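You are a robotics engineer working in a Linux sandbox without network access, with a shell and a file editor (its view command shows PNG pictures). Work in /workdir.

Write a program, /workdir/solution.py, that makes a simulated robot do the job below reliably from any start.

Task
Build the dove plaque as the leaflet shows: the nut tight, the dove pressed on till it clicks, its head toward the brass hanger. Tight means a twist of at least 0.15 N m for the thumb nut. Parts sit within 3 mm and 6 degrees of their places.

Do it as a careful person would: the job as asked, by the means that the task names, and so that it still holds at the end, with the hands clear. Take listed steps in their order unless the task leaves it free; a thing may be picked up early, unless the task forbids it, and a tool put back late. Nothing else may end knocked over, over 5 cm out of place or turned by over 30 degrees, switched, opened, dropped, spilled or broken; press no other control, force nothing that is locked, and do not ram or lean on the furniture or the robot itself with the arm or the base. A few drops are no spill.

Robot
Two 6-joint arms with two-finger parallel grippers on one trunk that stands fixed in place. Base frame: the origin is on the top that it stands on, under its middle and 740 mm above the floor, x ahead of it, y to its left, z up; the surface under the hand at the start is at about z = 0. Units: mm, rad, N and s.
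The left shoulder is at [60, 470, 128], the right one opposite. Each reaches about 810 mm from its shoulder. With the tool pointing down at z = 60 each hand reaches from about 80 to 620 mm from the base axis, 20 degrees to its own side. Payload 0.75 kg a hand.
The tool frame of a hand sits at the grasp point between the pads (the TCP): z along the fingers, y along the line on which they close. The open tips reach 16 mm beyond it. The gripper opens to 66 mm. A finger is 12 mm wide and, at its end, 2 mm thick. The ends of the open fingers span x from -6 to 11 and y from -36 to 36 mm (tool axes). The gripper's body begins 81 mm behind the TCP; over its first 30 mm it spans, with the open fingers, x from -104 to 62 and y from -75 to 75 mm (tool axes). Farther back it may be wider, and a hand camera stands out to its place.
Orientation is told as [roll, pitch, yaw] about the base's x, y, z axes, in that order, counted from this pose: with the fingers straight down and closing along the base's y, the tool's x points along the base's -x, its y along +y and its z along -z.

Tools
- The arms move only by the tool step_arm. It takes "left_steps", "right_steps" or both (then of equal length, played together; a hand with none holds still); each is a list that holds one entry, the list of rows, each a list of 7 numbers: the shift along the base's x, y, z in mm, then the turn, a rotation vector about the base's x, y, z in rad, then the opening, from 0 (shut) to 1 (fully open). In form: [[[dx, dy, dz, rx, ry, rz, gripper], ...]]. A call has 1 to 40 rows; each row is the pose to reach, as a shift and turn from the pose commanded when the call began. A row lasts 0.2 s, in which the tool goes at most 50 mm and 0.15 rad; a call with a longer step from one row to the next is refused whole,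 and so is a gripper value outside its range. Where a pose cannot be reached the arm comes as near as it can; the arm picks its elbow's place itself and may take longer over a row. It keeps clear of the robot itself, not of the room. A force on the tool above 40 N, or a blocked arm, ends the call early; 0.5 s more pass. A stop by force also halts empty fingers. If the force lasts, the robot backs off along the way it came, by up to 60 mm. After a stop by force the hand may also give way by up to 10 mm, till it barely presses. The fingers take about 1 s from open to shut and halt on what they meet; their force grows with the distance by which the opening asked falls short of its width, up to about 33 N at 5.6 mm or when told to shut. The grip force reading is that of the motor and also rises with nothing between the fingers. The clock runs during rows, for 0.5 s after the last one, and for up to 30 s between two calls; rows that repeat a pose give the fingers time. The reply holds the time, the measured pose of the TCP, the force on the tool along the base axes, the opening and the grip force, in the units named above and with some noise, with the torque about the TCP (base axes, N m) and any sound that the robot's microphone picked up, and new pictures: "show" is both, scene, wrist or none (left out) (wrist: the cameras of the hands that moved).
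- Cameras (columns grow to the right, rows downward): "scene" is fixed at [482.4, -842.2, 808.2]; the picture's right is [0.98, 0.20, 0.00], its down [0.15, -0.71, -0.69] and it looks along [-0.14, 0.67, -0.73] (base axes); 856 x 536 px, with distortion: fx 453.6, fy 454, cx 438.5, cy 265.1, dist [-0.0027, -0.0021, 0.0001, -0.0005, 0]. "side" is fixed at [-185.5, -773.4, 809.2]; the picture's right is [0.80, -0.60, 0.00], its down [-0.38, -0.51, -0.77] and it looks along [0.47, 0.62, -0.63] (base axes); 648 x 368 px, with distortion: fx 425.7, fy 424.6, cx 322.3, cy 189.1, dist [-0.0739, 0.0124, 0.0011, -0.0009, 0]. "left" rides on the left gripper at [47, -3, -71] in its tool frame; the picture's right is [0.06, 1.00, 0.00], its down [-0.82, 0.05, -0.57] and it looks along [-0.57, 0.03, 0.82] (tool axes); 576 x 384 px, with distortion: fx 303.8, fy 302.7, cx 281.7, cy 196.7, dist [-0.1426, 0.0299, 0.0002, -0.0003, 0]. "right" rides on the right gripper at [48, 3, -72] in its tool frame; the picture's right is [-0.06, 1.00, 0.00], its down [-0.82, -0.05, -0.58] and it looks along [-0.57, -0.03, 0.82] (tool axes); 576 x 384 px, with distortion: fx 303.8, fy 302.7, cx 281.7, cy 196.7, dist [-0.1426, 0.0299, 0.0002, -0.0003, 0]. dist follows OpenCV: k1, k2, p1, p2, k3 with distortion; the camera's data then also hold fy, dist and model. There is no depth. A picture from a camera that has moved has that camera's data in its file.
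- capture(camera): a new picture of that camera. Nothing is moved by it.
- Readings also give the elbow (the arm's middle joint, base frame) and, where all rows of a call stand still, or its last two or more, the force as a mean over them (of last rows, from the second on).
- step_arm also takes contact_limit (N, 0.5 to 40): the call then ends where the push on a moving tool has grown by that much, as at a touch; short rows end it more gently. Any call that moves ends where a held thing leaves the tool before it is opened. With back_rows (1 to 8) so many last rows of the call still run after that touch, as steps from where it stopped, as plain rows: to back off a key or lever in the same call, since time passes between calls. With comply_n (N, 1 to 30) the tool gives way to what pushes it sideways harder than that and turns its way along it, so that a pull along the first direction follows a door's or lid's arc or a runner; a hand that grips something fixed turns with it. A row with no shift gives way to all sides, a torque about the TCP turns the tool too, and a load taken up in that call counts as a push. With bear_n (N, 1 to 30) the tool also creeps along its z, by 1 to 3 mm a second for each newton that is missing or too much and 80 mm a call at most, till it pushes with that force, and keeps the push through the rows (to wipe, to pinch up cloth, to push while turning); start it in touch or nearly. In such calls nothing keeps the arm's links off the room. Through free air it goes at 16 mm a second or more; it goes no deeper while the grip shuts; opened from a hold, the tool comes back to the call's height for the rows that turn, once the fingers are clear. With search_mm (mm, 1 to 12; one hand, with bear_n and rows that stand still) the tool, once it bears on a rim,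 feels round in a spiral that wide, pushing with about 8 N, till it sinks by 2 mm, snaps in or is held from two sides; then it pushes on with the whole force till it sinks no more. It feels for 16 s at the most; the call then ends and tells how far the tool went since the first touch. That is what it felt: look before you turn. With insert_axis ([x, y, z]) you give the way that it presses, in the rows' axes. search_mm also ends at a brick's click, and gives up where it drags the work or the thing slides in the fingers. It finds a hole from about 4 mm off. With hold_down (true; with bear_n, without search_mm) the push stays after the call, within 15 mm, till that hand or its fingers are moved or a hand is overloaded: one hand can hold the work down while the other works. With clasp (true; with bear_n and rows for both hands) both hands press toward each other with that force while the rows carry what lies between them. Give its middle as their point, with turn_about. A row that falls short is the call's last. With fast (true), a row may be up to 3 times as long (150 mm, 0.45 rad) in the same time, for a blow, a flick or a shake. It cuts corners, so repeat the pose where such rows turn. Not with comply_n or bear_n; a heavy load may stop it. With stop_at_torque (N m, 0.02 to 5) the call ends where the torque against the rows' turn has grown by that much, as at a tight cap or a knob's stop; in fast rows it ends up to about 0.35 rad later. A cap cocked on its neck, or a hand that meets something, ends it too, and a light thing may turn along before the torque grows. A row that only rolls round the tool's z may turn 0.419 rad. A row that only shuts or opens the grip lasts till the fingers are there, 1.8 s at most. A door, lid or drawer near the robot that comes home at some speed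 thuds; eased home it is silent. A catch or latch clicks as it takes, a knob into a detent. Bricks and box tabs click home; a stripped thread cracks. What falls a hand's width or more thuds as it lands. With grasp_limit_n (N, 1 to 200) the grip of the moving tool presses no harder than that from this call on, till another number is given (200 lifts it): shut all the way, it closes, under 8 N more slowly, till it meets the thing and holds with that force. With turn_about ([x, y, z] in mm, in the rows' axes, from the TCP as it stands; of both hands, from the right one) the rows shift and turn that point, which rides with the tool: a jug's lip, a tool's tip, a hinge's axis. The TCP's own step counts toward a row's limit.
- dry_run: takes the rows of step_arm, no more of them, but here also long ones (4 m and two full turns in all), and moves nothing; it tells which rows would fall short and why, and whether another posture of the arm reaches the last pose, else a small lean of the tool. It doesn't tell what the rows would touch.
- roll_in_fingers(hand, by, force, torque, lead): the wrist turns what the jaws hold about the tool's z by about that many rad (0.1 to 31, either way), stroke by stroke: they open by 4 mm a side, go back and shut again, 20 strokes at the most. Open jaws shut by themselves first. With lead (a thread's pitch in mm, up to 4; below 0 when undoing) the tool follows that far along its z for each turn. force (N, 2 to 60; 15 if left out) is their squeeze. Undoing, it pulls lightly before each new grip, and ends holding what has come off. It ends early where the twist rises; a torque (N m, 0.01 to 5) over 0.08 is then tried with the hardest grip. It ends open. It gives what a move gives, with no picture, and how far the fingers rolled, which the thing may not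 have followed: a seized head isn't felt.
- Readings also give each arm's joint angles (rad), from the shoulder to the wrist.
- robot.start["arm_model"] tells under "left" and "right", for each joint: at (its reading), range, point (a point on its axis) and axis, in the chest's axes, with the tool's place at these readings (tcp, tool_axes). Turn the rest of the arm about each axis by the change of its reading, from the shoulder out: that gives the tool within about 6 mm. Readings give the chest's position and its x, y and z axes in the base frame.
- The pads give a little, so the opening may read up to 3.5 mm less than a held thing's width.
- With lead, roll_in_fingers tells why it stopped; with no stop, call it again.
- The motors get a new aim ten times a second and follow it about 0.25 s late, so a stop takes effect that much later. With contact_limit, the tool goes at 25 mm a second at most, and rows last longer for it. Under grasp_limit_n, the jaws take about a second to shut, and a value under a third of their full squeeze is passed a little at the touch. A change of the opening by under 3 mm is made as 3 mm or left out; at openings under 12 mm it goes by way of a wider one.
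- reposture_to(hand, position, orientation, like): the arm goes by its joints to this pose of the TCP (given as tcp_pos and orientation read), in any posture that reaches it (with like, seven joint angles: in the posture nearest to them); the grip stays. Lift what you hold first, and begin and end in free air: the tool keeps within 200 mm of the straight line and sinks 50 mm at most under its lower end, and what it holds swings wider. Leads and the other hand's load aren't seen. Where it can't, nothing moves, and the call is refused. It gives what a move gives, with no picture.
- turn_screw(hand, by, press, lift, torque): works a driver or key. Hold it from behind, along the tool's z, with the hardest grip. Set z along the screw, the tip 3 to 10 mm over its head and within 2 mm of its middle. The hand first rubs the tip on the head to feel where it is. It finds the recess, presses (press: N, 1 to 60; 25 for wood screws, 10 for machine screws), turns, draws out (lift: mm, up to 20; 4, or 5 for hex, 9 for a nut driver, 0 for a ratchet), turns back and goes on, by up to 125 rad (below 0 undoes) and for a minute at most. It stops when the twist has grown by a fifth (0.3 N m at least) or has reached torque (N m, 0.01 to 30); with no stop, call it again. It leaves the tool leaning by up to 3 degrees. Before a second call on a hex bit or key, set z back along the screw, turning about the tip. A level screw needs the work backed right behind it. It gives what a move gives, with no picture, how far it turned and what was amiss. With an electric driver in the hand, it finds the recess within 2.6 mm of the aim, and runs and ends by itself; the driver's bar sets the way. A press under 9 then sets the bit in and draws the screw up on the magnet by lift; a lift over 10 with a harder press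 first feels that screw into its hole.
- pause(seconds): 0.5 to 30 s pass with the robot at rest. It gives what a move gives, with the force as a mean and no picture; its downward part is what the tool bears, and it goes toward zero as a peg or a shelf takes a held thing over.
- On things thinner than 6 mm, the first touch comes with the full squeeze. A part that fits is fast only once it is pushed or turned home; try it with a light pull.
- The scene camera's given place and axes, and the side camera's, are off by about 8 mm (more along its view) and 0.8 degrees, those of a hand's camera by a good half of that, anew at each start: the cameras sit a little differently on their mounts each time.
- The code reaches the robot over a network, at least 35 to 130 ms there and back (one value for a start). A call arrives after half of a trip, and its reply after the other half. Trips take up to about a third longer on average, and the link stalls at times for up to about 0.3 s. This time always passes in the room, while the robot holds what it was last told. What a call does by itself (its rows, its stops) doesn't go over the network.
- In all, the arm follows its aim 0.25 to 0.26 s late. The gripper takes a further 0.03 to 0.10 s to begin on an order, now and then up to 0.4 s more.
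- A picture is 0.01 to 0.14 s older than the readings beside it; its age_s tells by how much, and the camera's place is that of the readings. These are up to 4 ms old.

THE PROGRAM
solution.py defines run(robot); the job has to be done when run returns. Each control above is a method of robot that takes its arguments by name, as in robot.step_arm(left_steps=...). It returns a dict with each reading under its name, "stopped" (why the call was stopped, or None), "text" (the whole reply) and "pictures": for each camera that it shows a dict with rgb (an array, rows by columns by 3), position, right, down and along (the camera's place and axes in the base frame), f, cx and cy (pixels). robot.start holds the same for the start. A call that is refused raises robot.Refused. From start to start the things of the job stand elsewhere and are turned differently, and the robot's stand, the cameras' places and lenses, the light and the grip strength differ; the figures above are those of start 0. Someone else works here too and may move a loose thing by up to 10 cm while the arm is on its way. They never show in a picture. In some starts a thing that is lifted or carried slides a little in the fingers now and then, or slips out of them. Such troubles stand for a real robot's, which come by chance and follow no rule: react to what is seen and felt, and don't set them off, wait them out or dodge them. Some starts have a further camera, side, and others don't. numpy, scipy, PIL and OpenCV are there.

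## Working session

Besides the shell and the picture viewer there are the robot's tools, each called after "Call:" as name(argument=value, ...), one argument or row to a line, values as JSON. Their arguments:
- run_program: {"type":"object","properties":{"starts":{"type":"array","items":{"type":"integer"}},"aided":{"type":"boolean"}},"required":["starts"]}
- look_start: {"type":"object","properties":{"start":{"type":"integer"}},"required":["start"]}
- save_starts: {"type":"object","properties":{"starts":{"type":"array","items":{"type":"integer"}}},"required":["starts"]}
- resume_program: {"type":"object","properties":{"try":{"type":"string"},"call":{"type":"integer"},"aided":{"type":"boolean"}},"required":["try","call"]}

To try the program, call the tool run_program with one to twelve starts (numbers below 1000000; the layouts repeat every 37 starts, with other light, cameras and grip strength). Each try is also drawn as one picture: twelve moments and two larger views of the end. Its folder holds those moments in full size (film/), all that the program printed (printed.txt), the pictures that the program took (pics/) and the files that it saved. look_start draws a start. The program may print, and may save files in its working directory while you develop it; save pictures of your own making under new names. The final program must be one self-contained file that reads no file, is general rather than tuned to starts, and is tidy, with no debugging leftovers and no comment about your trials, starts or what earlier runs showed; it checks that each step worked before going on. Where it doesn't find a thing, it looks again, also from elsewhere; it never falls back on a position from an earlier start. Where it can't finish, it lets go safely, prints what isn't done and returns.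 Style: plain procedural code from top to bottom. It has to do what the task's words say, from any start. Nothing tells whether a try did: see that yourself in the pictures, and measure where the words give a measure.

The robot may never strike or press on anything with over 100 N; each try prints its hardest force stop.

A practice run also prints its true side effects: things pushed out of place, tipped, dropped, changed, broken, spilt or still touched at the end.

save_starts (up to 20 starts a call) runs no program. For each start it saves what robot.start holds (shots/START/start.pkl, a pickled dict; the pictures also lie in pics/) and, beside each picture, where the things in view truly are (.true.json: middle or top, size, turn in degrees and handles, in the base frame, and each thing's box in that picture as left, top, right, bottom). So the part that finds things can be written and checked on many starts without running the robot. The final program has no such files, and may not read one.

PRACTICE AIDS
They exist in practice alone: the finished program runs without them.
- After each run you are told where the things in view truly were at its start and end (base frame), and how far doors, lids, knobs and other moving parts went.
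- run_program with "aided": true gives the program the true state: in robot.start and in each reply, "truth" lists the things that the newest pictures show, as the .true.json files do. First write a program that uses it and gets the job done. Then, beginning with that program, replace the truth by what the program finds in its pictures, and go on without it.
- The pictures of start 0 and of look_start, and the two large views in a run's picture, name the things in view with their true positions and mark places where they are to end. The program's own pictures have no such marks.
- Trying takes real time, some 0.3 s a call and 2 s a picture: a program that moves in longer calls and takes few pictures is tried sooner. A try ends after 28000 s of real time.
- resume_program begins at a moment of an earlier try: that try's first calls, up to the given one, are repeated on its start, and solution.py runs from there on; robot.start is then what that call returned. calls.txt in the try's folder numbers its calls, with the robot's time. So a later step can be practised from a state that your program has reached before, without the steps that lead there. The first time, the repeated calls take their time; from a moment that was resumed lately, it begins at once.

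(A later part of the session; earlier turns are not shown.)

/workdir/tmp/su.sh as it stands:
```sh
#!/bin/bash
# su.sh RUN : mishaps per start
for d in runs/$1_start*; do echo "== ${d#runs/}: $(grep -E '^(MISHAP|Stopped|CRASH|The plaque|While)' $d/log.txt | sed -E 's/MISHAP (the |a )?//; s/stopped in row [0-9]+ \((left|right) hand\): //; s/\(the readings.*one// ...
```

Call:
run_program(
  starts=[151,175,169,171,168,173,160,157,178,188],
  aided=true,
)

```text
start 151: the program ran to its end; ended at 1338 s after 790 calls; force stops 0; side effects: none; picture: runs/054_start151/film.png
truly, at the start (base frame, mm): back plate middle [371.0, -60.0, 31.0], turned -76.0 degrees; long ray middle [346.0, 133.0, 6.0], turned 5.0 degrees; long ray middle [126.0, 149.0, 6.0], turned -27.0 degrees; long ray middle [431.0, 95.0, 6.0], turned -164.0 degrees; long ray middle [163.0, -53.0, 6.0], turned -107.0 degrees; long ray middle [353.0, 192.0, 6.0], turned 10.0 degrees; long ray middle [300.0, 282.0, 6.0], turned -1.0 degrees; short ray middle [210.0, -216.0, 6.0], turned -58.0 degrees; short ray middle [421.0, -196.0, 6.0], turned 2.0 degrees; short ray middle [354.0, -498.0, 6.0], turned 137.0 degrees; short ray middle [181.0, -421.0, 6.0], turned -94.0 degrees; short ray middle [282.0, -341.0, 6.0], turned -15.0 degrees; short ray middle [379.0, -336.0, 6.0], turned 83.0 degrees; clamp disc middle [661.0, -425.0, 9.0], turned 24.0 degrees; thumb nut middle [448.0, -448.0, 6.0], turned 8.0 degrees; wooden dove middle [103.0, 303.0, 9.0], turned -149.0 degrees
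truly, at the end (base frame, mm): back plate middle [233.0, 25.0, 31.0], turned -101.0 degrees; long ray middle [195.0, -56.0, 15.0], turned -101.0 degrees; long ray middle [278.0, -28.0, 15.0], turned -41.0 degrees; long ray middle [294.0, 59.0, 15.0], turned 21.0 degrees; long ray middle [229.0, 115.0, 15.0], turned 79.0 degrees; long ray middle [129.0, 2.0, 15.0], turned -163.0 degrees; long ray middle [146.0, 86.0, 15.0], turned 139.0 degrees; short ray middle [210.0, -216.0, 6.0], turned -58.0 degrees; short ray middle [421.0, -196.0, 6.0], turned 2.0 degrees; short ray middle [354.0, -498.0, 6.0], turned 137.0 degrees; short ray middle [154.0, -257.0, 6.0], turned 115.0 degrees; short ray middle [282.0, -341.0, 6.0], turned -15.0 degrees; short ray middle [379.0, -336.0, 6.0], turned 83.0 degrees; clamp disc middle [661.0, -425.0, 9.0], turned 24.0 degrees; thumb nut middle [448.0, -448.0, 6.0], turned 8.0 degrees; wooden dove middle [103.0, 303.0, 9.0], turned -149.0 degrees

start 175: the program ran to its end; ended at 1796 s after 1109 calls; force stops 0; side effects: none; picture: runs/054_start175/film.png
truly, at the start (base frame, mm): back plate middle [236.0, -13.0, 31.0], turned -102.0 degrees; long ray middle [48.0, 105.0, 6.0], turned -145.0 degrees; long ray middle [80.0, 329.0, 6.0], turned -26.0 degrees; long ray middle [235.0, 318.0, 6.0], turned 1.0 degrees; long ray middle [369.0, 138.0, 6.0], turned -150.0 degrees; long ray middle [401.0, 325.0, 6.0], turned -36.0 degrees; long ray middle [281.0, 254.0, 6.0], turned 177.0 degrees; short ray middle [340.0, -177.0, 6.0], turned -18.0 degrees; short ray middle [-44.0, -158.0, 6.0], turned -52.0 degrees; short ray middle [325.0, -451.0, 6.0], turned 83.0 degrees; short ray middle [252.0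, -186.0, 6.0], turned 105.0 degrees; short ray middle [33.0, -346.0, 6.0], turned -11.0 degrees; short ray middle [472.0, -285.0, 6.0], turned 2.0 degrees; clamp disc middle [209.0, -371.0, 9.0], turned 97.0 degrees; thumb nut middle [160.0, -248.0, 6.0], turned -113.0 degrees; wooden dove middle [446.0, 464.0, 9.0], turned 23.0 degrees
truly, at the end (base frame, mm): back plate middle [238.0, 4.0, 31.0], turned -101.0 degrees; long ray middle [298.0, 38.0, 15.0], turned 21.0 degrees; long ray middle [200.0, -77.0, 15.0], turned -101.0 degrees; long ray middle [282.0, -49.0, 15.0], turned -41.0 degrees; long ray middle [150.0, 66.0, 15.0], turned 139.0 degrees; long ray middle [233.0, 94.0, 15.0], turned 79.0 degrees; long ray middle [134.0, -20.0, 15.0], turned -161.0 degrees; short ray middle [340.0, -177.0, 6.0], turned -18.0 degrees; short ray middle [-44.0, -158.0, 6.0], turned -52.0 degrees; short ray middle [325.0, -451.0, 6.0], turned 83.0 degrees; short ray middle [234.0, -230.0, 6.0], turned 144.0 degrees; short ray middle [-46.0, -340.0, 6.0], turned -25.0 degrees; short ray middle [472.0, -285.0, 6.0], turned 2.0 degrees; clamp disc middle [209.0, -371.0, 9.0], turned 97.0 degrees; thumb nut middle [160.0, -248.0, 6.0], turned -113.0 degrees; wooden dove middle [446.0, 464.0, 9.0], turned 23.0 degrees

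start 169: the program ran to its end; ended at 1886 s after 1136 calls; force stops 0; side effects: none; picture: runs/054_start169/film.png
truly, at the start (base frame, mm): back plate middle [370.0, -193.0, 31.0], turned -3.0 degrees; long ray middle [222.0, 10.0, 6.0], turned 82.0 degrees; long ray middle [379.0, 5.0, 6.0], turned -38.0 degrees; long ray middle [236.0, 119.0, 6.0], turned -169.0 degrees; long ray middle [376.0, 136.0, 6.0], turned 33.0 degrees; long ray middle [515.0, 26.0, 6.0], turned -92.0 degrees; long ray middle [174.0, 252.0, 6.0], turned -34.0 degrees; short ray middle [361.0, -392.0, 6.0], turned 21.0 degrees; short ray middle [174.0, -114.0, 6.0], turned -80.0 degrees; short ray middle [197.0, -192.0, 6.0], turned -2.0 degrees; short ray middle [195.0, -260.0, 6.0], turned -135.0 degrees; short ray middle [454.0, -561.0, 6.0], turned -150.0 degrees; short ray middle [159.0, -374.0, 6.0], turned 86.0 degrees; clamp disc middle [265.0, -562.0, 9.0], turned 150.0 degrees; thumb nut middle [285.0, -353.0, 6.0], turned -147.0 degrees; wooden dove middle [459.0, 288.0, 9.0], turned -100.0 degrees
truly, at the end (base frame, mm): back plate middle [209.0, 36.0, 31.0], turned 15.0 degrees; long ray middle [130.0, -9.0, 15.0], turned -165.0 degrees; long ray middle [276.0, -48.0, 15.0], turned -46.0 degrees; long ray middle [298.0, 38.0, 15.0], turned 16.0 degrees; long ray middle [192.0, -70.0, 15.0], turned -105.0 degrees; long ray middle [236.0, 99.0, 15.0], turned 75.0 degrees; long ray middle [152.0, 76.0, 15.0], turned 135.0 degrees; short ray middle [361.0, -392.0, 6.0], turned 21.0 degrees; short ray middle [292.0, -450.0, 6.0], turned -40.0 degrees; short ray middle [197.0, -192.0, 6.0], turned -2.0 degrees; short ray middle [195.0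, -260.0, 6.0], turned -135.0 degrees; short ray middle [454.0, -561.0, 6.0], turned -150.0 degrees; short ray middle [98.0, -235.0, 6.0], turned 80.0 degrees; clamp disc middle [265.0, -562.0, 9.0], turned 150.0 degrees; thumb nut middle [285.0, -353.0, 6.0], turned -147.0 degrees; wooden dove middle [459.0, 288.0, 9.0], turned -100.0 degrees

start 171: the program ran to its end; ended at 1542 s after 916 calls; force stops 0; side effects: none; picture: runs/054_start171/film.png
truly, at the start (base frame, mm): back plate middle [338.0, -24.0, 31.0], turned -103.0 degrees; long ray middle [217.0, 195.0, 6.0], turned 105.0 degrees; long ray middle [632.0, 249.0, 6.0], turned 23.0 degrees; long ray middle [246.0, 304.0, 6.0], turned -32.0 degrees; long ray middle [388.0, 147.0, 6.0], turned -33.0 degrees; long ray middle [501.0, 186.0, 6.0], turned -14.0 degrees; long ray middle [499.0, 286.0, 6.0], turned -16.0 degrees; short ray middle [134.0, 29.0, 6.0], turned -89.0 degrees; short ray middle [110.0, -101.0, 6.0], turned 142.0 degrees; short ray middle [101.0, -257.0, 6.0], turned 166.0 degrees; short ray middle [200.0, -274.0, 6.0], turned -47.0 degrees; short ray middle [396.0, -253.0, 6.0], turned -109.0 degrees; short ray middle [151.0, -366.0, 6.0], turned 173.0 degrees; clamp disc middle [365.0, -440.0, 9.0], turned 126.0 degrees; thumb nut middle [305.0, -216.0, 6.0], turned -162.0 degrees; wooden dove middle [323.0, 429.0, 9.0], turned -114.0 degrees
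truly, at the end (base frame, mm): back plate middle [230.0, 25.0, 31.0], turned -100.0 degrees; long ray middle [275.0, -27.0, 15.0], turned -40.0 degrees; long ray middle [291.0, 59.0, 15.0], turned 19.0 degrees; long ray middle [127.0, 0.0, 15.0], turned -160.0 degrees; long ray middle [225.0, 115.0, 15.0], turned 79.0 degrees; long ray middle [143.0, 86.0, 15.0], turned 140.0 degrees; long ray middle [193.0, -57.0, 15.0], turned -100.0 degrees; short ray middle [105.0, 177.0, 6.0], turned -172.0 degrees; short ray middle [106.0, -174.0, 6.0], turned 171.0 degrees; short ray middle [101.0, -257.0, 6.0], turned 166.0 degrees; short ray middle [200.0, -274.0, 6.0], turned -47.0 degrees; short ray middle [396.0, -253.0, 6.0], turned -109.0 degrees; short ray middle [246.0, -373.0, 6.0], turned -106.0 degrees; clamp disc middle [365.0, -440.0, 9.0], turned 126.0 degrees; thumb nut middle [305.0, -216.0, 6.0], turned -162.0 degrees; wooden dove middle [323.0, 429.0, 9.0], turned -114.0 degrees

start 168: the program ran to its end; ended at 337 s after 121 calls; force stops 0; side effects: none; picture: runs/054_start168/film.png
truly, at the start (base frame, mm): back plate middle [213.0, -64.0, 31.0], turned 96.0 degrees; long ray middle [187.0, 128.0, 6.0], turned -158.0 degrees; long ray middle [103.0, 311.0, 6.0], turned 33.0 degrees; long ray middle [182.0, 200.0, 6.0], turned -7.0 degrees; long ray middle [322.0, 131.0, 6.0], turned -26.0 degrees; long ray middle [480.0, 91.0, 6.0], turned -80.0 degrees; long ray middle [400.0, 197.0, 6.0], turned -1.0 degrees; short ray middle [198.0, -258.0, 6.0], turned 91.0 degrees; short ray middle [276.0, -267.0, 6.0], turned -124.0 degrees; short ray middle [306.0, -427.0, 6.0], turned 133.0 degrees; short ray middle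 [357.0, -326.0, 6.0], turned -162.0 degrees; short ray middle [193.0, -359.0, 6.0], turned -96.0 degrees; short ray middle [56.0, -258.0, 6.0], turned -64.0 degrees; clamp disc middle [322.0, -567.0, 9.0], turned 49.0 degrees; thumb nut middle [185.0, -473.0, 6.0], turned 117.0 degrees; wooden dove middle [279.0, 387.0, 9.0], turned 133.0 degrees
truly, at the end (base frame, mm): back plate middle [213.0, -64.0, 31.0], turned 96.0 degrees; long ray middle [187.0, 128.0, 6.0], turned -158.0 degrees; long ray middle [103.0, 311.0, 6.0], turned 33.0 degrees; long ray middle [182.0, 200.0, 6.0], turned -7.0 degrees; long ray middle [322.0, 131.0, 6.0], turned -26.0 degrees; long ray middle [480.0, 91.0, 6.0], turned -80.0 degrees; long ray middle [400.0, 197.0, 6.0], turned -1.0 degrees; short ray middle [198.0, -258.0, 6.0], turned 91.0 degrees; short ray middle [276.0, -267.0, 6.0], turned -124.0 degrees; short ray middle [306.0, -427.0, 6.0], turned 133.0 degrees; short ray middle [357.0, -326.0, 6.0], turned -162.0 degrees; short ray middle [193.0, -359.0, 6.0], turned -96.0 degrees; short ray middle [56.0, -258.0, 6.0], turned -64.0 degrees; clamp disc middle [322.0, -567.0, 9.0], turned 49.0 degrees; thumb nut middle [185.0, -473.0, 6.0], turned 117.0 degrees; wooden dove middle [279.0, 387.0, 9.0], turned 133.0 degrees

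start 173: the program ran to its end; ended at 1846 s after 1127 calls; force stops 0; side effects: none; picture: runs/054_start173/film.png
truly, at the start (base frame, mm): back plate middle [378.0, -95.0, 31.0], turned -85.0 degrees; long ray middle [126.0, -70.0, 6.0], turned -80.0 degrees; long ray middle [247.0, 61.0, 6.0], turned 53.0 degrees; long ray middle [223.0, 251.0, 6.0], turned 66.0 degrees; long ray middle [458.0, 117.0, 6.0], turned -84.0 degrees; long ray middle [387.0, 87.0, 6.0], turned -87.0 degrees; long ray middle [366.0, 178.0, 6.0], turned -176.0 degrees; short ray middle [206.0, -253.0, 6.0], turned 89.0 degrees; short ray middle [274.0, -342.0, 6.0], turned -11.0 degrees; short ray middle [283.0, -438.0, 6.0], turned 21.0 degrees; short ray middle [340.0, -237.0, 6.0], turned -9.0 degrees; short ray middle [339.0, -516.0, 6.0], turned -125.0 degrees; short ray middle [392.0, -309.0, 6.0], turned 3.0 degrees; clamp disc middle [524.0, -441.0, 9.0], turned -75.0 degrees; thumb nut middle [158.0, -380.0, 6.0], turned -83.0 degrees; wooden dove middle [495.0, 320.0, 9.0], turned -61.0 degrees
truly, at the end (base frame, mm): back plate middle [236.0, 40.0, 31.0], turned -99.0 degrees; long ray middle [200.0, -43.0, 15.0], turned -99.0 degrees; long ray middle [133.0, 12.0, 15.0], turned -159.0 degrees; long ray middle [228.0, 129.0, 15.0], turned 80.0 degrees; long ray middle [146.0, 98.0, 15.0], turned 141.0 degrees; long ray middle [295.0, 75.0, 15.0], turned 23.0 degrees; long ray middle [281.0, -12.0, 15.0], turned -40.0 degrees; short ray middle [206.0, -253.0, 6.0], turned 89.0 degrees; short ray middle [274.0, -342.0, 6.0], turned -11.0 degrees; short ray middle [283.0, -438.0, 6.0], turned 21.0 degrees; short ray middle [340.0, -237.0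, 6.0], turned -9.0 degrees; short ray middle [339.0, -516.0, 6.0], turned -125.0 degrees; short ray middle [392.0, -309.0, 6.0], turned 3.0 degrees; clamp disc middle [524.0, -441.0, 9.0], turned -75.0 degrees; thumb nut middle [149.0, -260.0, 6.0], turned -65.0 degrees; wooden dove middle [495.0, 320.0, 9.0], turned -61.0 degrees

start 160: the program ran to its end; ended at 2040 s after 1241 calls; force stops 0; side effects: none; picture: runs/054_start160/film.png
truly, at the start (base frame, mm): back plate middle [347.0, -29.0, 31.0], turned -120.0 degrees; long ray middle [146.0, 212.0, 6.0], turned -70.0 degrees; long ray middle [250.0, 245.0, 6.0], turned 55.0 degrees; long ray middle [266.0, 404.0, 6.0], turned -121.0 degrees; long ray middle [361.0, 135.0, 6.0], turned -18.0 degrees; long ray middle [371.0, 199.0, 6.0], turned -16.0 degrees; long ray middle [434.0, 239.0, 6.0], turned -10.0 degrees; short ray middle [208.0, -237.0, 6.0], turned 80.0 degrees; short ray middle [84.0, -246.0, 6.0], turned 52.0 degrees; short ray middle [228.0, -324.0, 6.0], turned 13.0 degrees; short ray middle [116.0, -11.0, 6.0], turned -64.0 degrees; short ray middle [410.0, -305.0, 6.0], turned -71.0 degrees; short ray middle [342.0, -212.0, 6.0], turned -170.0 degrees; clamp disc middle [438.0, -507.0, 9.0], turned 106.0 degrees; thumb nut middle [170.0, -548.0, 6.0], turned -12.0 degrees; wooden dove middle [492.0, 339.0, 9.0], turned -146.0 degrees
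truly, at the end (base frame, mm): back plate middle [243.0, 0.0, 31.0], turned -102.0 degrees; long ray middle [286.0, -53.0, 15.0], turned -42.0 degrees; long ray middle [156.0, 63.0, 15.0], turned 138.0 degrees; long ray middle [240.0, 90.0, 15.0], turned 78.0 degrees; long ray middle [138.0, -23.0, 15.0], turned -161.0 degrees; long ray middle [304.0, 31.0, 15.0], turned 18.0 degrees; long ray middle [204.0, -81.0, 15.0], turned -102.0 degrees; short ray middle [208.0, -237.0, 6.0], turned 80.0 degrees; short ray middle [84.0, -246.0, 6.0], turned 52.0 degrees; short ray middle [228.0, -324.0, 6.0], turned 13.0 degrees; short ray middle [77.0, 173.0, 6.0], turned 50.0 degrees; short ray middle [410.0, -305.0, 6.0], turned -71.0 degrees; short ray middle [342.0, -212.0, 6.0], turned -170.0 degrees; clamp disc middle [438.0, -507.0, 9.0], turned 106.0 degrees; thumb nut middle [270.0, -560.0, 6.0], turned -31.0 degrees; wooden dove middle [492.0, 339.0, 9.0], turned -146.0 degrees

start 157: the program ran to its end; ended at 1192 s after 665 calls; force stops 0; side effects: none; picture: runs/054_start157/film.png
truly, at the start (base frame, mm): back plate middle [378.0, 37.0, 31.0], turned -79.0 degrees; long ray middle [240.0, 238.0, 6.0], turned -44.0 degrees; long ray middle [80.0, 126.0, 6.0], turned -55.0 degrees; long ray middle [72.0, 323.0, 6.0], turned 23.0 degrees; long ray middle [361.0, 192.0, 6.0], turned 12.0 degrees; long ray middle [356.0, 305.0, 6.0], turned 98.0 degrees; long ray middle [451.0, 244.0, 6.0], turned -94.0 degrees; short ray middle [203.0, -314.0, 6.0], turned -34.0 degrees; short ray middle [176.0, -80.0, 6.0], turned 28.0 degrees; short ray middle [275.0, -184.0, 6.0], turned 101.0 degrees; short ray middle [181.0, 43.0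, 6.0], turned 117.0 degrees; short ray middle [497.0, -216.0, 6.0], turned -97.0 degrees; short ray middle [355.0, -144.0, 6.0], turned -13.0 degrees; clamp disc middle [639.0, -305.0, 9.0], turned -129.0 degrees; thumb nut middle [340.0, -209.0, 6.0], turned 135.0 degrees; wooden dove middle [429.0, 387.0, 9.0], turned 96.0 degrees
truly, at the end (base frame, mm): back plate middle [233.0, -9.0, 31.0], turned -117.0 degrees; long ray middle [116.0, -5.0, 15.0], turned -159.0 degrees; long ray middle [307.0, 13.0, 15.0], turned 12.0 degrees; long ray middle [256.0, 87.0, 15.0], turned 84.0 degrees; long ray middle [265.0, -81.0, 15.0], turned -44.0 degrees; long ray middle [157.0, 78.0, 15.0], turned 131.0 degrees; long ray middle [173.0, -76.0, 15.0], turned -118.0 degrees; short ray middle [203.0, -314.0, 6.0], turned -34.0 degrees; short ray middle [171.0, -232.0, 6.0], turned -24.0 degrees; short ray middle [261.0, -205.0, 6.0], turned 144.0 degrees; short ray middle [109.0, -179.0, 6.0], turned -142.0 degrees; short ray middle [497.0, -216.0, 6.0], turned -97.0 degrees; short ray middle [355.0, -144.0, 6.0], turned -13.0 degrees; clamp disc middle [639.0, -305.0, 9.0], turned -129.0 degrees; thumb nut middle [340.0, -209.0, 6.0], turned 135.0 degrees; wooden dove middle [429.0, 387.0, 9.0], turned 96.0 degrees

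start 178: the program ran to its end; ended at 1835 s after 1120 calls; force stops 0; side effects: none; picture: runs/054_start178/film.png
truly, at the start (base frame, mm): back plate middle [214.0, 6.0, 31.0], turned -177.0 degrees; long ray middle [360.0, 182.0, 6.0], turned -2.0 degrees; long ray middle [310.0, 229.0, 6.0], turned 1.0 degrees; long ray middle [249.0, 293.0, 6.0], turned -154.0 degrees; long ray middle [500.0, 135.0, 6.0], turned -79.0 degrees; long ray middle [387.0, 304.0, 6.0], turned 37.0 degrees; long ray middle [572.0, 336.0, 6.0], turned 74.0 degrees; short ray middle [381.0, 98.0, 6.0], turned 25.0 degrees; short ray middle [205.0, -241.0, 6.0], turned 146.0 degrees; short ray middle [160.0, -355.0, 6.0], turned -93.0 degrees; short ray middle [403.0, -66.0, 6.0], turned 105.0 degrees; short ray middle [518.0, 0.0, 6.0], turned -88.0 degrees; short ray middle [303.0, -229.0, 6.0], turned 98.0 degrees; clamp disc middle [456.0, -519.0, 9.0], turned -118.0 degrees; thumb nut middle [311.0, -452.0, 6.0], turned -65.0 degrees; wooden dove middle [438.0, 489.0, 9.0], turned -64.0 degrees
truly, at the end (base frame, mm): back plate middle [222.0, -13.0, 31.0], turned -161.0 degrees; long ray middle [298.0, 37.0, 15.0], turned 20.0 degrees; long ray middle [233.0, 93.0, 15.0], turned 79.0 degrees; long ray middle [133.0, -20.0, 15.0], turned -162.0 degrees; long ray middle [198.0, -78.0, 15.0], turned -101.0 degrees; long ray middle [150.0, 65.0, 15.0], turned 139.0 degrees; long ray middle [281.0, -50.0, 15.0], turned -41.0 degrees; short ray middle [414.0, 100.0, 6.0], turned 0.0 degrees; short ray middle [205.0, -241.0, 6.0], turned 146.0 degrees; short ray middle [160.0, -355.0, 6.0], turned -93.0 degrees; short ray middle [403.0, -66.0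, 6.0], turned 105.0 degrees; short ray middle [518.0, 0.0, 6.0], turned -88.0 degrees; short ray middle [303.0, -229.0, 6.0], turned 98.0 degrees; clamp disc middle [456.0, -519.0, 9.0], turned -118.0 degrees; thumb nut middle [311.0, -452.0, 6.0], turned -65.0 degrees; wooden dove middle [438.0, 489.0, 9.0], turned -64.0 degrees

start 188: the program ran to its end; ended at 2139 s after 1308 calls; force stops 0; side effects: none; picture: runs/054_start188/film.png
truly, at the start (base frame, mm): back plate middle [371.0, -60.0, 31.0], turned -76.0 degrees; long ray middle [346.0, 133.0, 6.0], turned 5.0 degrees; long ray middle [126.0, 149.0, 6.0], turned -27.0 degrees; long ray middle [431.0, 95.0, 6.0], turned -164.0 degrees; long ray middle [163.0, -53.0, 6.0], turned -107.0 degrees; long ray middle [353.0, 192.0, 6.0], turned 10.0 degrees; long ray middle [300.0, 282.0, 6.0], turned -1.0 degrees; short ray middle [210.0, -216.0, 6.0], turned -58.0 degrees; short ray middle [421.0, -196.0, 6.0], turned 2.0 degrees; short ray middle [354.0, -498.0, 6.0], turned 137.0 degrees; short ray middle [181.0, -421.0, 6.0], turned -94.0 degrees; short ray middle [282.0, -341.0, 6.0], turned -15.0 degrees; short ray middle [379.0, -336.0, 6.0], turned 83.0 degrees; clamp disc middle [661.0, -425.0, 9.0], turned 24.0 degrees; thumb nut middle [448.0, -448.0, 6.0], turned 8.0 degrees; wooden dove middle [103.0, 303.0, 9.0], turned -149.0 degrees
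truly, at the end (base frame, mm): back plate middle [243.0, 31.0, 31.0], turned -101.0 degrees; long ray middle [139.0, 5.0, 15.0], turned -159.0 degrees; long ray middle [304.0, 63.0, 15.0], turned 19.0 degrees; long ray middle [204.0, -51.0, 15.0], turned -101.0 degrees; long ray middle [239.0, 120.0, 15.0], turned 79.0 degrees; long ray middle [156.0, 92.0, 15.0], turned 139.0 degrees; long ray middle [287.0, -23.0, 15.0], turned -42.0 degrees; short ray middle [210.0, -216.0, 6.0], turned -58.0 degrees; short ray middle [421.0, -196.0, 6.0], turned 2.0 degrees; short ray middle [354.0, -498.0, 6.0], turned 137.0 degrees; short ray middle [178.0, -272.0, 6.0], turned 153.0 degrees; short ray middle [282.0, -341.0, 6.0], turned -15.0 degrees; short ray middle [379.0, -336.0, 6.0], turned 83.0 degrees; clamp disc middle [661.0, -425.0, 9.0], turned 24.0 degrees; thumb nut middle [448.0, -448.0, 6.0], turned 8.0 degrees; wooden dove middle [103.0, 303.0, 9.0], turned -149.0 degrees
```

```bash
cd /workdir; ls runs | tail -20; for d in runs/054_*; do echo $d; grep -h "^REL\|REL " $d/log.txt | awk '{print $2,$3,$4}' | sort | uniq -c | tr '\n' ';'; echo; done; cat dev/t_release.py
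```

```text
045_start35
045_start36
046_start138
047_start138
048_start138
049_start138
050_start138
051_start138
052_start138
053_start138
054_start151
054_start157
054_start160
054_start168
054_start169
054_start171
054_start173
054_start175
054_start178
054_start188
runs/054_start151
      1 BAD v 0;      2 BAD v 3;      2 ok v 0;      5 ok v 1;      5 ok v 2;      2 ok v 3;
runs/054_start157
      2 BAD v 1;      2 ok v 0;      1 ok v 1;      3 ok v 2;      2 ok v 3;
runs/054_start160
      2 BAD v 2;      2 BAD v 3;      6 ok v 0;      7 ok v 1;      6 ok v 2;      5 ok v 3;
runs/054_start168

runs/054_start169
      1 BAD v 0;      2 BAD v 2;      1 BAD v 3;      5 ok v 0;      7 ok v 1;      6 ok v 2;      6 ok v 3;
runs/054_start171
      1 BAD v 1;      1 BAD v 2;      4 ok v 0;      5 ok v 1;      5 ok v 2;      6 ok v 3;
runs/054_start173
      1 BAD v 0;      3 BAD v 3;      5 ok v 0;      7 ok v 1;      8 ok v 2;      4 ok v 3;
runs/054_start175
      2 BAD v 2;      2 BAD v 3;      6 ok v 0;      7 ok v 1;      6 ok v 2;      5 ok v 3;
runs/054_start178
      1 BAD v 0;      1 BAD v 2;      2 BAD v 3;      5 ok v 0;      7 ok v 1;      7 ok v 2;      5 ok v 3;
runs/054_start188
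      2 BAD v 0;      3 BAD v 2;      1 BAD v 3;      4 ok v 0;      6 ok v 1;      4 ok v 2;      6 ok v 3;

DEV.k=0;DEV.again=[];DEV.rounds=0
def leave_ray(arm):
    DEV.k+=1;v=DEV.v=(DEV.k+DEV.k//12)%4;T=arm.tool
    if v==0: ease(arm)
    if v==1: ease(arm);turn_wrist(arm,[(0,0.005,0),(0,0.011,0)])
    if v==2: set_grip(arm,arm.gap+8)
    if v==3:
        ease(arm);lower(arm,0.8,3);arm.grip=(arm.gap+8)/66;turn_wrist(arm,[(0,a,0) for a in (0.008,0.011,0.014,0.017,0.02)])
    DEV.note='v %d reach %.0f q6 %.1f moved %s'%(v,reach_of(arm,arm.tool),arm.joints[5],carry(inv(T)@arm.tool,FINGERTIPS)-FINGERTIPS)
    let_go(arm,8 if v<2 else 0)
_check=check_ray
def check_ray(arm,table,thing,number):
    try: _check(arm,table,thing,number);print('REL ok',DEV.note,'x %.2f'%(inv(slot_seat(number))@thing.seat)[0,3])
    except Mishap: print('REL BAD',DEV.note);raise
_next_step=next_step
def next_step(arms,table):
    free_hands(arms,table)
    r=lambda t:reach_of(nearer_arm(arms,t),t.frame@pose(GRIPS[t.kind].spot))
    near=[t for t in table.loose if r(t)<160]
    if table.known and near: return put_aside(take(arms,table,near[0]),table)
    if len(table.fitted)<6 or not table.known:
        table.inspected=table.inspected or table.known and len([t for t in table.loose+table.fitted if t.kind=='long ray'])==6
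        return _next_step(arms,table)
    if not DEV.again:
        DEV.rounds+=1;DEV.again=[1,3,5,7,9,11]
        if DEV.rounds>3: raise Unfinished('test done')
    n=DEV.again.pop();thing=[t for t in table.fitted if t.slot==n][0];table.fitted.remove(thing);table.loose.append(thing);thing.frame=table.plate@slot_seat(n)
    arm=[a for a in arms if n in slots_in_reach(a,table,table.plate,'long ray',0.0)][0]
    g=upright_grasp('long ray');arm.grip=0.5;travel(arm,table,thing.frame@g,above=60);thing.frame=watch_plate(look(arm),table)@slot_seat(n);close_on(arm,thing,g)
    move_joints(arm,line(arm,arm.joints,(0,0,40)))
    seat_ray(arm,table,slot_seat(n));leave_ray(arm);check_ray(arm,table,thing,n)
```

```bash
cd /workdir; tmp/su.sh 054 | cut -c1-220 | head -120
```

```text
== 054_start151: short cannot be reached@88;long notflat@409;long notflat@654;long notflat@703;CRASH Traceback (most recent@last):;
== 054_start157:  held thing left the tool@70;long notflat@324;long notflat@468;CRASH Traceback (most recent@last):;
== 054_start160:  held thing left the tool@106;long notflat@258;long notflat@741;long cannot be put in as it is held@909;long notflat@990;long notflat@1080;Stopped, because test done. ;
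== 054_start168: there is no place where the arms reach all the slots@119;there is no place where the arms reach all the slots@119;there is no place where the arms reach all the slots@119;there is no place where the arms
== 054_start169: long otherwise@262;long notflat@502;long notflat@604;long notflat@652;long notflat@1062;Stopped, because test done. ;
== 054_start171: long notflat@339;long cannot be put in as it is held@623;long notflat@838;CRASH Traceback (most recent@last):;
== 054_start173: long cannot be put in as it is held@170;long notflat@375;long notflat@632;long notflat@909;long notflat@951;Stopped, because test done. ;
== 054_start175: short cannot be reached@99;long notflat@387;long notflat@505;long notflat@612;long notflat@662;Stopped, because test done. ;
== 054_start178: long notflat@153;long notflat@323;long cannot be put in as it is held@628; held thing left the tool@766;long otherwise@825;long notflat@888;long notflat@1046;Stopped, because test done. ;
== 054_start188: short cannot be reached@88;long notflat@260; held thing left the tool@273;long notflat@542; held thing left the tool@566;long notflat@795;long notflat@1090;long notflat@1168;long notflat@1262;CRASH Trace
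```

```bash
cd /workdir; for s in 151 157 171 188; do echo == $s; grep -A30 CRASH runs/054_start$s/log.txt | tail -5 | cut -c1-200; done; echo; cut -c1-200 runs/054_start168/log.txt | tail -50
```

```text
== 151
  File "solution.py", line 2192, in next_step
    arm=[a for a in arms if n in slots_in_reach(a,table,table.plate,'long ray',0.0)][0]
        ~~~~~~~~~~~~~~~~~~~~~~~~~~~~~~~~~~~~~~~~~~~~~~~~~~~~~~~~~~~~~~~~~~~~~~~~~~~~^^^
IndexError: list index out of range

== 157
  File "solution.py", line 2192, in next_step
    arm=[a for a in arms if n in slots_in_reach(a,table,table.plate,'long ray',0.0)][0]
        ~~~~~~~~~~~~~~~~~~~~~~~~~~~~~~~~~~~~~~~~~~~~~~~~~~~~~~~~~~~~~~~~~~~~~~~~~~~~^^^
IndexError: list index out of range

== 171
  File "solution.py", line 2192, in next_step
    arm=[a for a in arms if n in slots_in_reach(a,table,table.plate,'long ray',0.0)][0]
        ~~~~~~~~~~~~~~~~~~~~~~~~~~~~~~~~~~~~~~~~~~~~~~~~~~~~~~~~~~~~~~~~~~~~~~~~~~~~^^^
IndexError: list index out of range

== 188
  File "solution.py", line 2192, in next_step
    arm=[a for a in arms if n in slots_in_reach(a,table,table.plate,'long ray',0.0)][0]
        ~~~~~~~~~~~~~~~~~~~~~~~~~~~~~~~~~~~~~~~~~~~~~~~~~~~~~~~~~~~~~~~~~~~~~~~~~~~~^^^
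IndexError: list index out of range


  askew short ray 48 share 0.24 n 92 tilt 0.14 toned 0.92 [257.08 392.34   4.68] TRUE woode z 9.0 tilt 0 r 450.9
  askew short ray 48 share 0.18 n 70 tilt 0.19 toned 0.71 [257.95 407.92   8.55] TRUE woode z 9.0 tilt 0 r 450.9
  askew short ray 48 share 0.22 n 84 tilt 0.04 toned 0.45 [282.22 417.42   0.95] TRUE woode z 9.0 tilt 0 r 450.9
  askew short ray 49 share 0.15 n 67 tilt 0.25 toned 0.68 [224.65 399.76  10.2 ] TRUE woode z 9.0 tilt 0 r 450.9
  askew short ray 49 share 0.25 n 74 tilt 1.56 toned 0.96 [257.06 392.45   3.75] TRUE woode z 9.0 tilt 0 r 450.9
  askew short ray 49 share 0.34 n 136 tilt 0.12 toned 0.92 [274.03 386.79   9.75] TRUE woode z 9.0 tilt 0 r 450.9
  askew short ray 49 share 0.18 n 71 tilt 0.19 toned 0.66 [253.09 409.23   6.65] TRUE woode z 9.0 tilt 0 r 450.9
  askew short ray 50 share 0.23 n 87 tilt 0.16 toned 0.94 [260.8  396.54   8.95] TRUE woode z 9.0 tilt 0 r 450.9
  askew short ray 50 share 0.18 n 83 tilt 0.30 toned 0.68 [225.65 399.77  10.59] TRUE woode z 9.0 tilt 0 r 450.9
  askew short ray 50 share 0.25 n 97 tilt 0.14 toned 0.92 [257.1  392.44   4.69] TRUE woode z 9.0 tilt 0 r 450.9
  askew short ray 50 share 0.19 n 76 tilt 0.27 toned 0.67 [252.98 409.32  11.32] TRUE woode z 9.0 tilt 0 r 450.9
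  askew nut 48 share 0.24 n 50 tilt 0.01 toned 0.98 [238.39 400.66   8.5 ] TRUE woode z 9.0 tilt 0 r 450.9
  askew nut 49 share 0.27 n 57 tilt 0.01 toned 0.97 [236.57 401.19   7.5 ] TRUE woode z 9.0 tilt 0 r 450.9
  askew nut 49 share 0.29 n 66 tilt 0.01 toned 0.77 [258.07 370.5    8.41] TRUE woode z 9.0 tilt 0 r 450.9
  askew nut 50 share 0.29 n 65 tilt 0.05 toned 0.91 [239.38 404.06  23.33] TRUE woode z 9.0 tilt 0 r 450.9
  askew nut 50 share 0.30 n 63 tilt 0.02 toned 0.70 [254.95 370.4    8.63] TRUE woode z 9.0 tilt 0 r 450.9
  askew long ray 53 share 0.13 n 43 tilt 1.56 toned 0.07 [ 79.86 -56.91   5.51] TRUE back  z 31.0 tilt 0 r 22.0
  askew short ray 53 share 0.10 n 38 tilt 1.57 toned 0.05 [ 85.63 -61.41  25.03] TRUE back  z 31.0 tilt 0 r 22.0
  askew short ray 53 share 0.11 n 40 tilt 0.13 toned 0.12 [111.78 -43.38   2.3 ] TRUE back  z 31.0 tilt 0 r 22.0
  askew nut 51 share 0.25 n 59 tilt 0.04 toned 0.24 [114.51 -79.81  14.87] TRUE back  z 31.0 tilt 0 r 22.0
  askew nut 52 share 0.24 n 56 tilt 0.04 toned 0.24 [114.18 -79.95  15.24] TRUE back  z 31.0 tilt 0 r 22.0
  askew nut 53 share 0.23 n 54 tilt 0.04 toned 0.23 [113.63 -80.22  15.95] TRUE back  z 31.0 tilt 0 r 22.0
  askew long ray 56 share 0.14 n 48 tilt 0.08 toned 0.11 [ 89.15 -55.48   1.96] TRUE back  z 31.0 tilt 0 r 22.0
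  askew short ray 56 share 0.10 n 35 tilt 0.01 toned 0.05 [ 91.27 -63.74  12.56] TRUE back  z 31.0 tilt 0 r 22.0
  askew nut 54 share 0.22 n 50 tilt 0.04 toned 0.24 [113.75 -78.61  12.37] TRUE back  z 31.0 tilt 0 r 22.0
  askew nut 55 share 0.23 n 56 tilt 0.01 toned 0.08 [108.35 -93.69  29.06] TRUE back  z 31.0 tilt 0 r 22.0
  askew nut 56 share 0.29 n 63 tilt 0.05 toned 0.23 [116.79 -71.58  -0.34] TRUE back  z 31.0 tilt 0 r 22.0
CK 119 0 t 323.7
MISHAP there is no place where the arms reach all the slots call 119
CK 119 0 t 323.7
MISHAP there is no place where the arms reach all the slots call 119
CK 119 0 t 323.7
MISHAP there is no place where the arms reach all the slots call 119
CK 119 0 t 323.7
MISHAP there is no place where the arms reach all the slots call 119
CK 119 0 t 323.7
MISHAP there is no place where the arms reach all the slots call 119
CK 119 0 t 323.7
MISHAP there is no place where the arms reach all the slots call 119
CK 119 0 t 323.7
MISHAP there is no place where the arms reach all the slots call 119
CK 119 0 t 323.7
MISHAP there is no place where the arms reach all the slots call 119
CK 119 0 t 323.7
MISHAP there is no place where the arms reach all the slots call 119
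CK 119 0 t 323.7
MISHAP there is no place where the arms reach all the slots call 119
CK 119 0 t 323.7
MISHAP there is no place where the arms reach all the slots call 119
Stopped, because there is no place where the arms reach all the slots. Not done: 6 x long ray to be put on; 6 x short ray to be put on; 1 x disc to be put on; 1 x nut to be put on; 1 x dove to be put 
```

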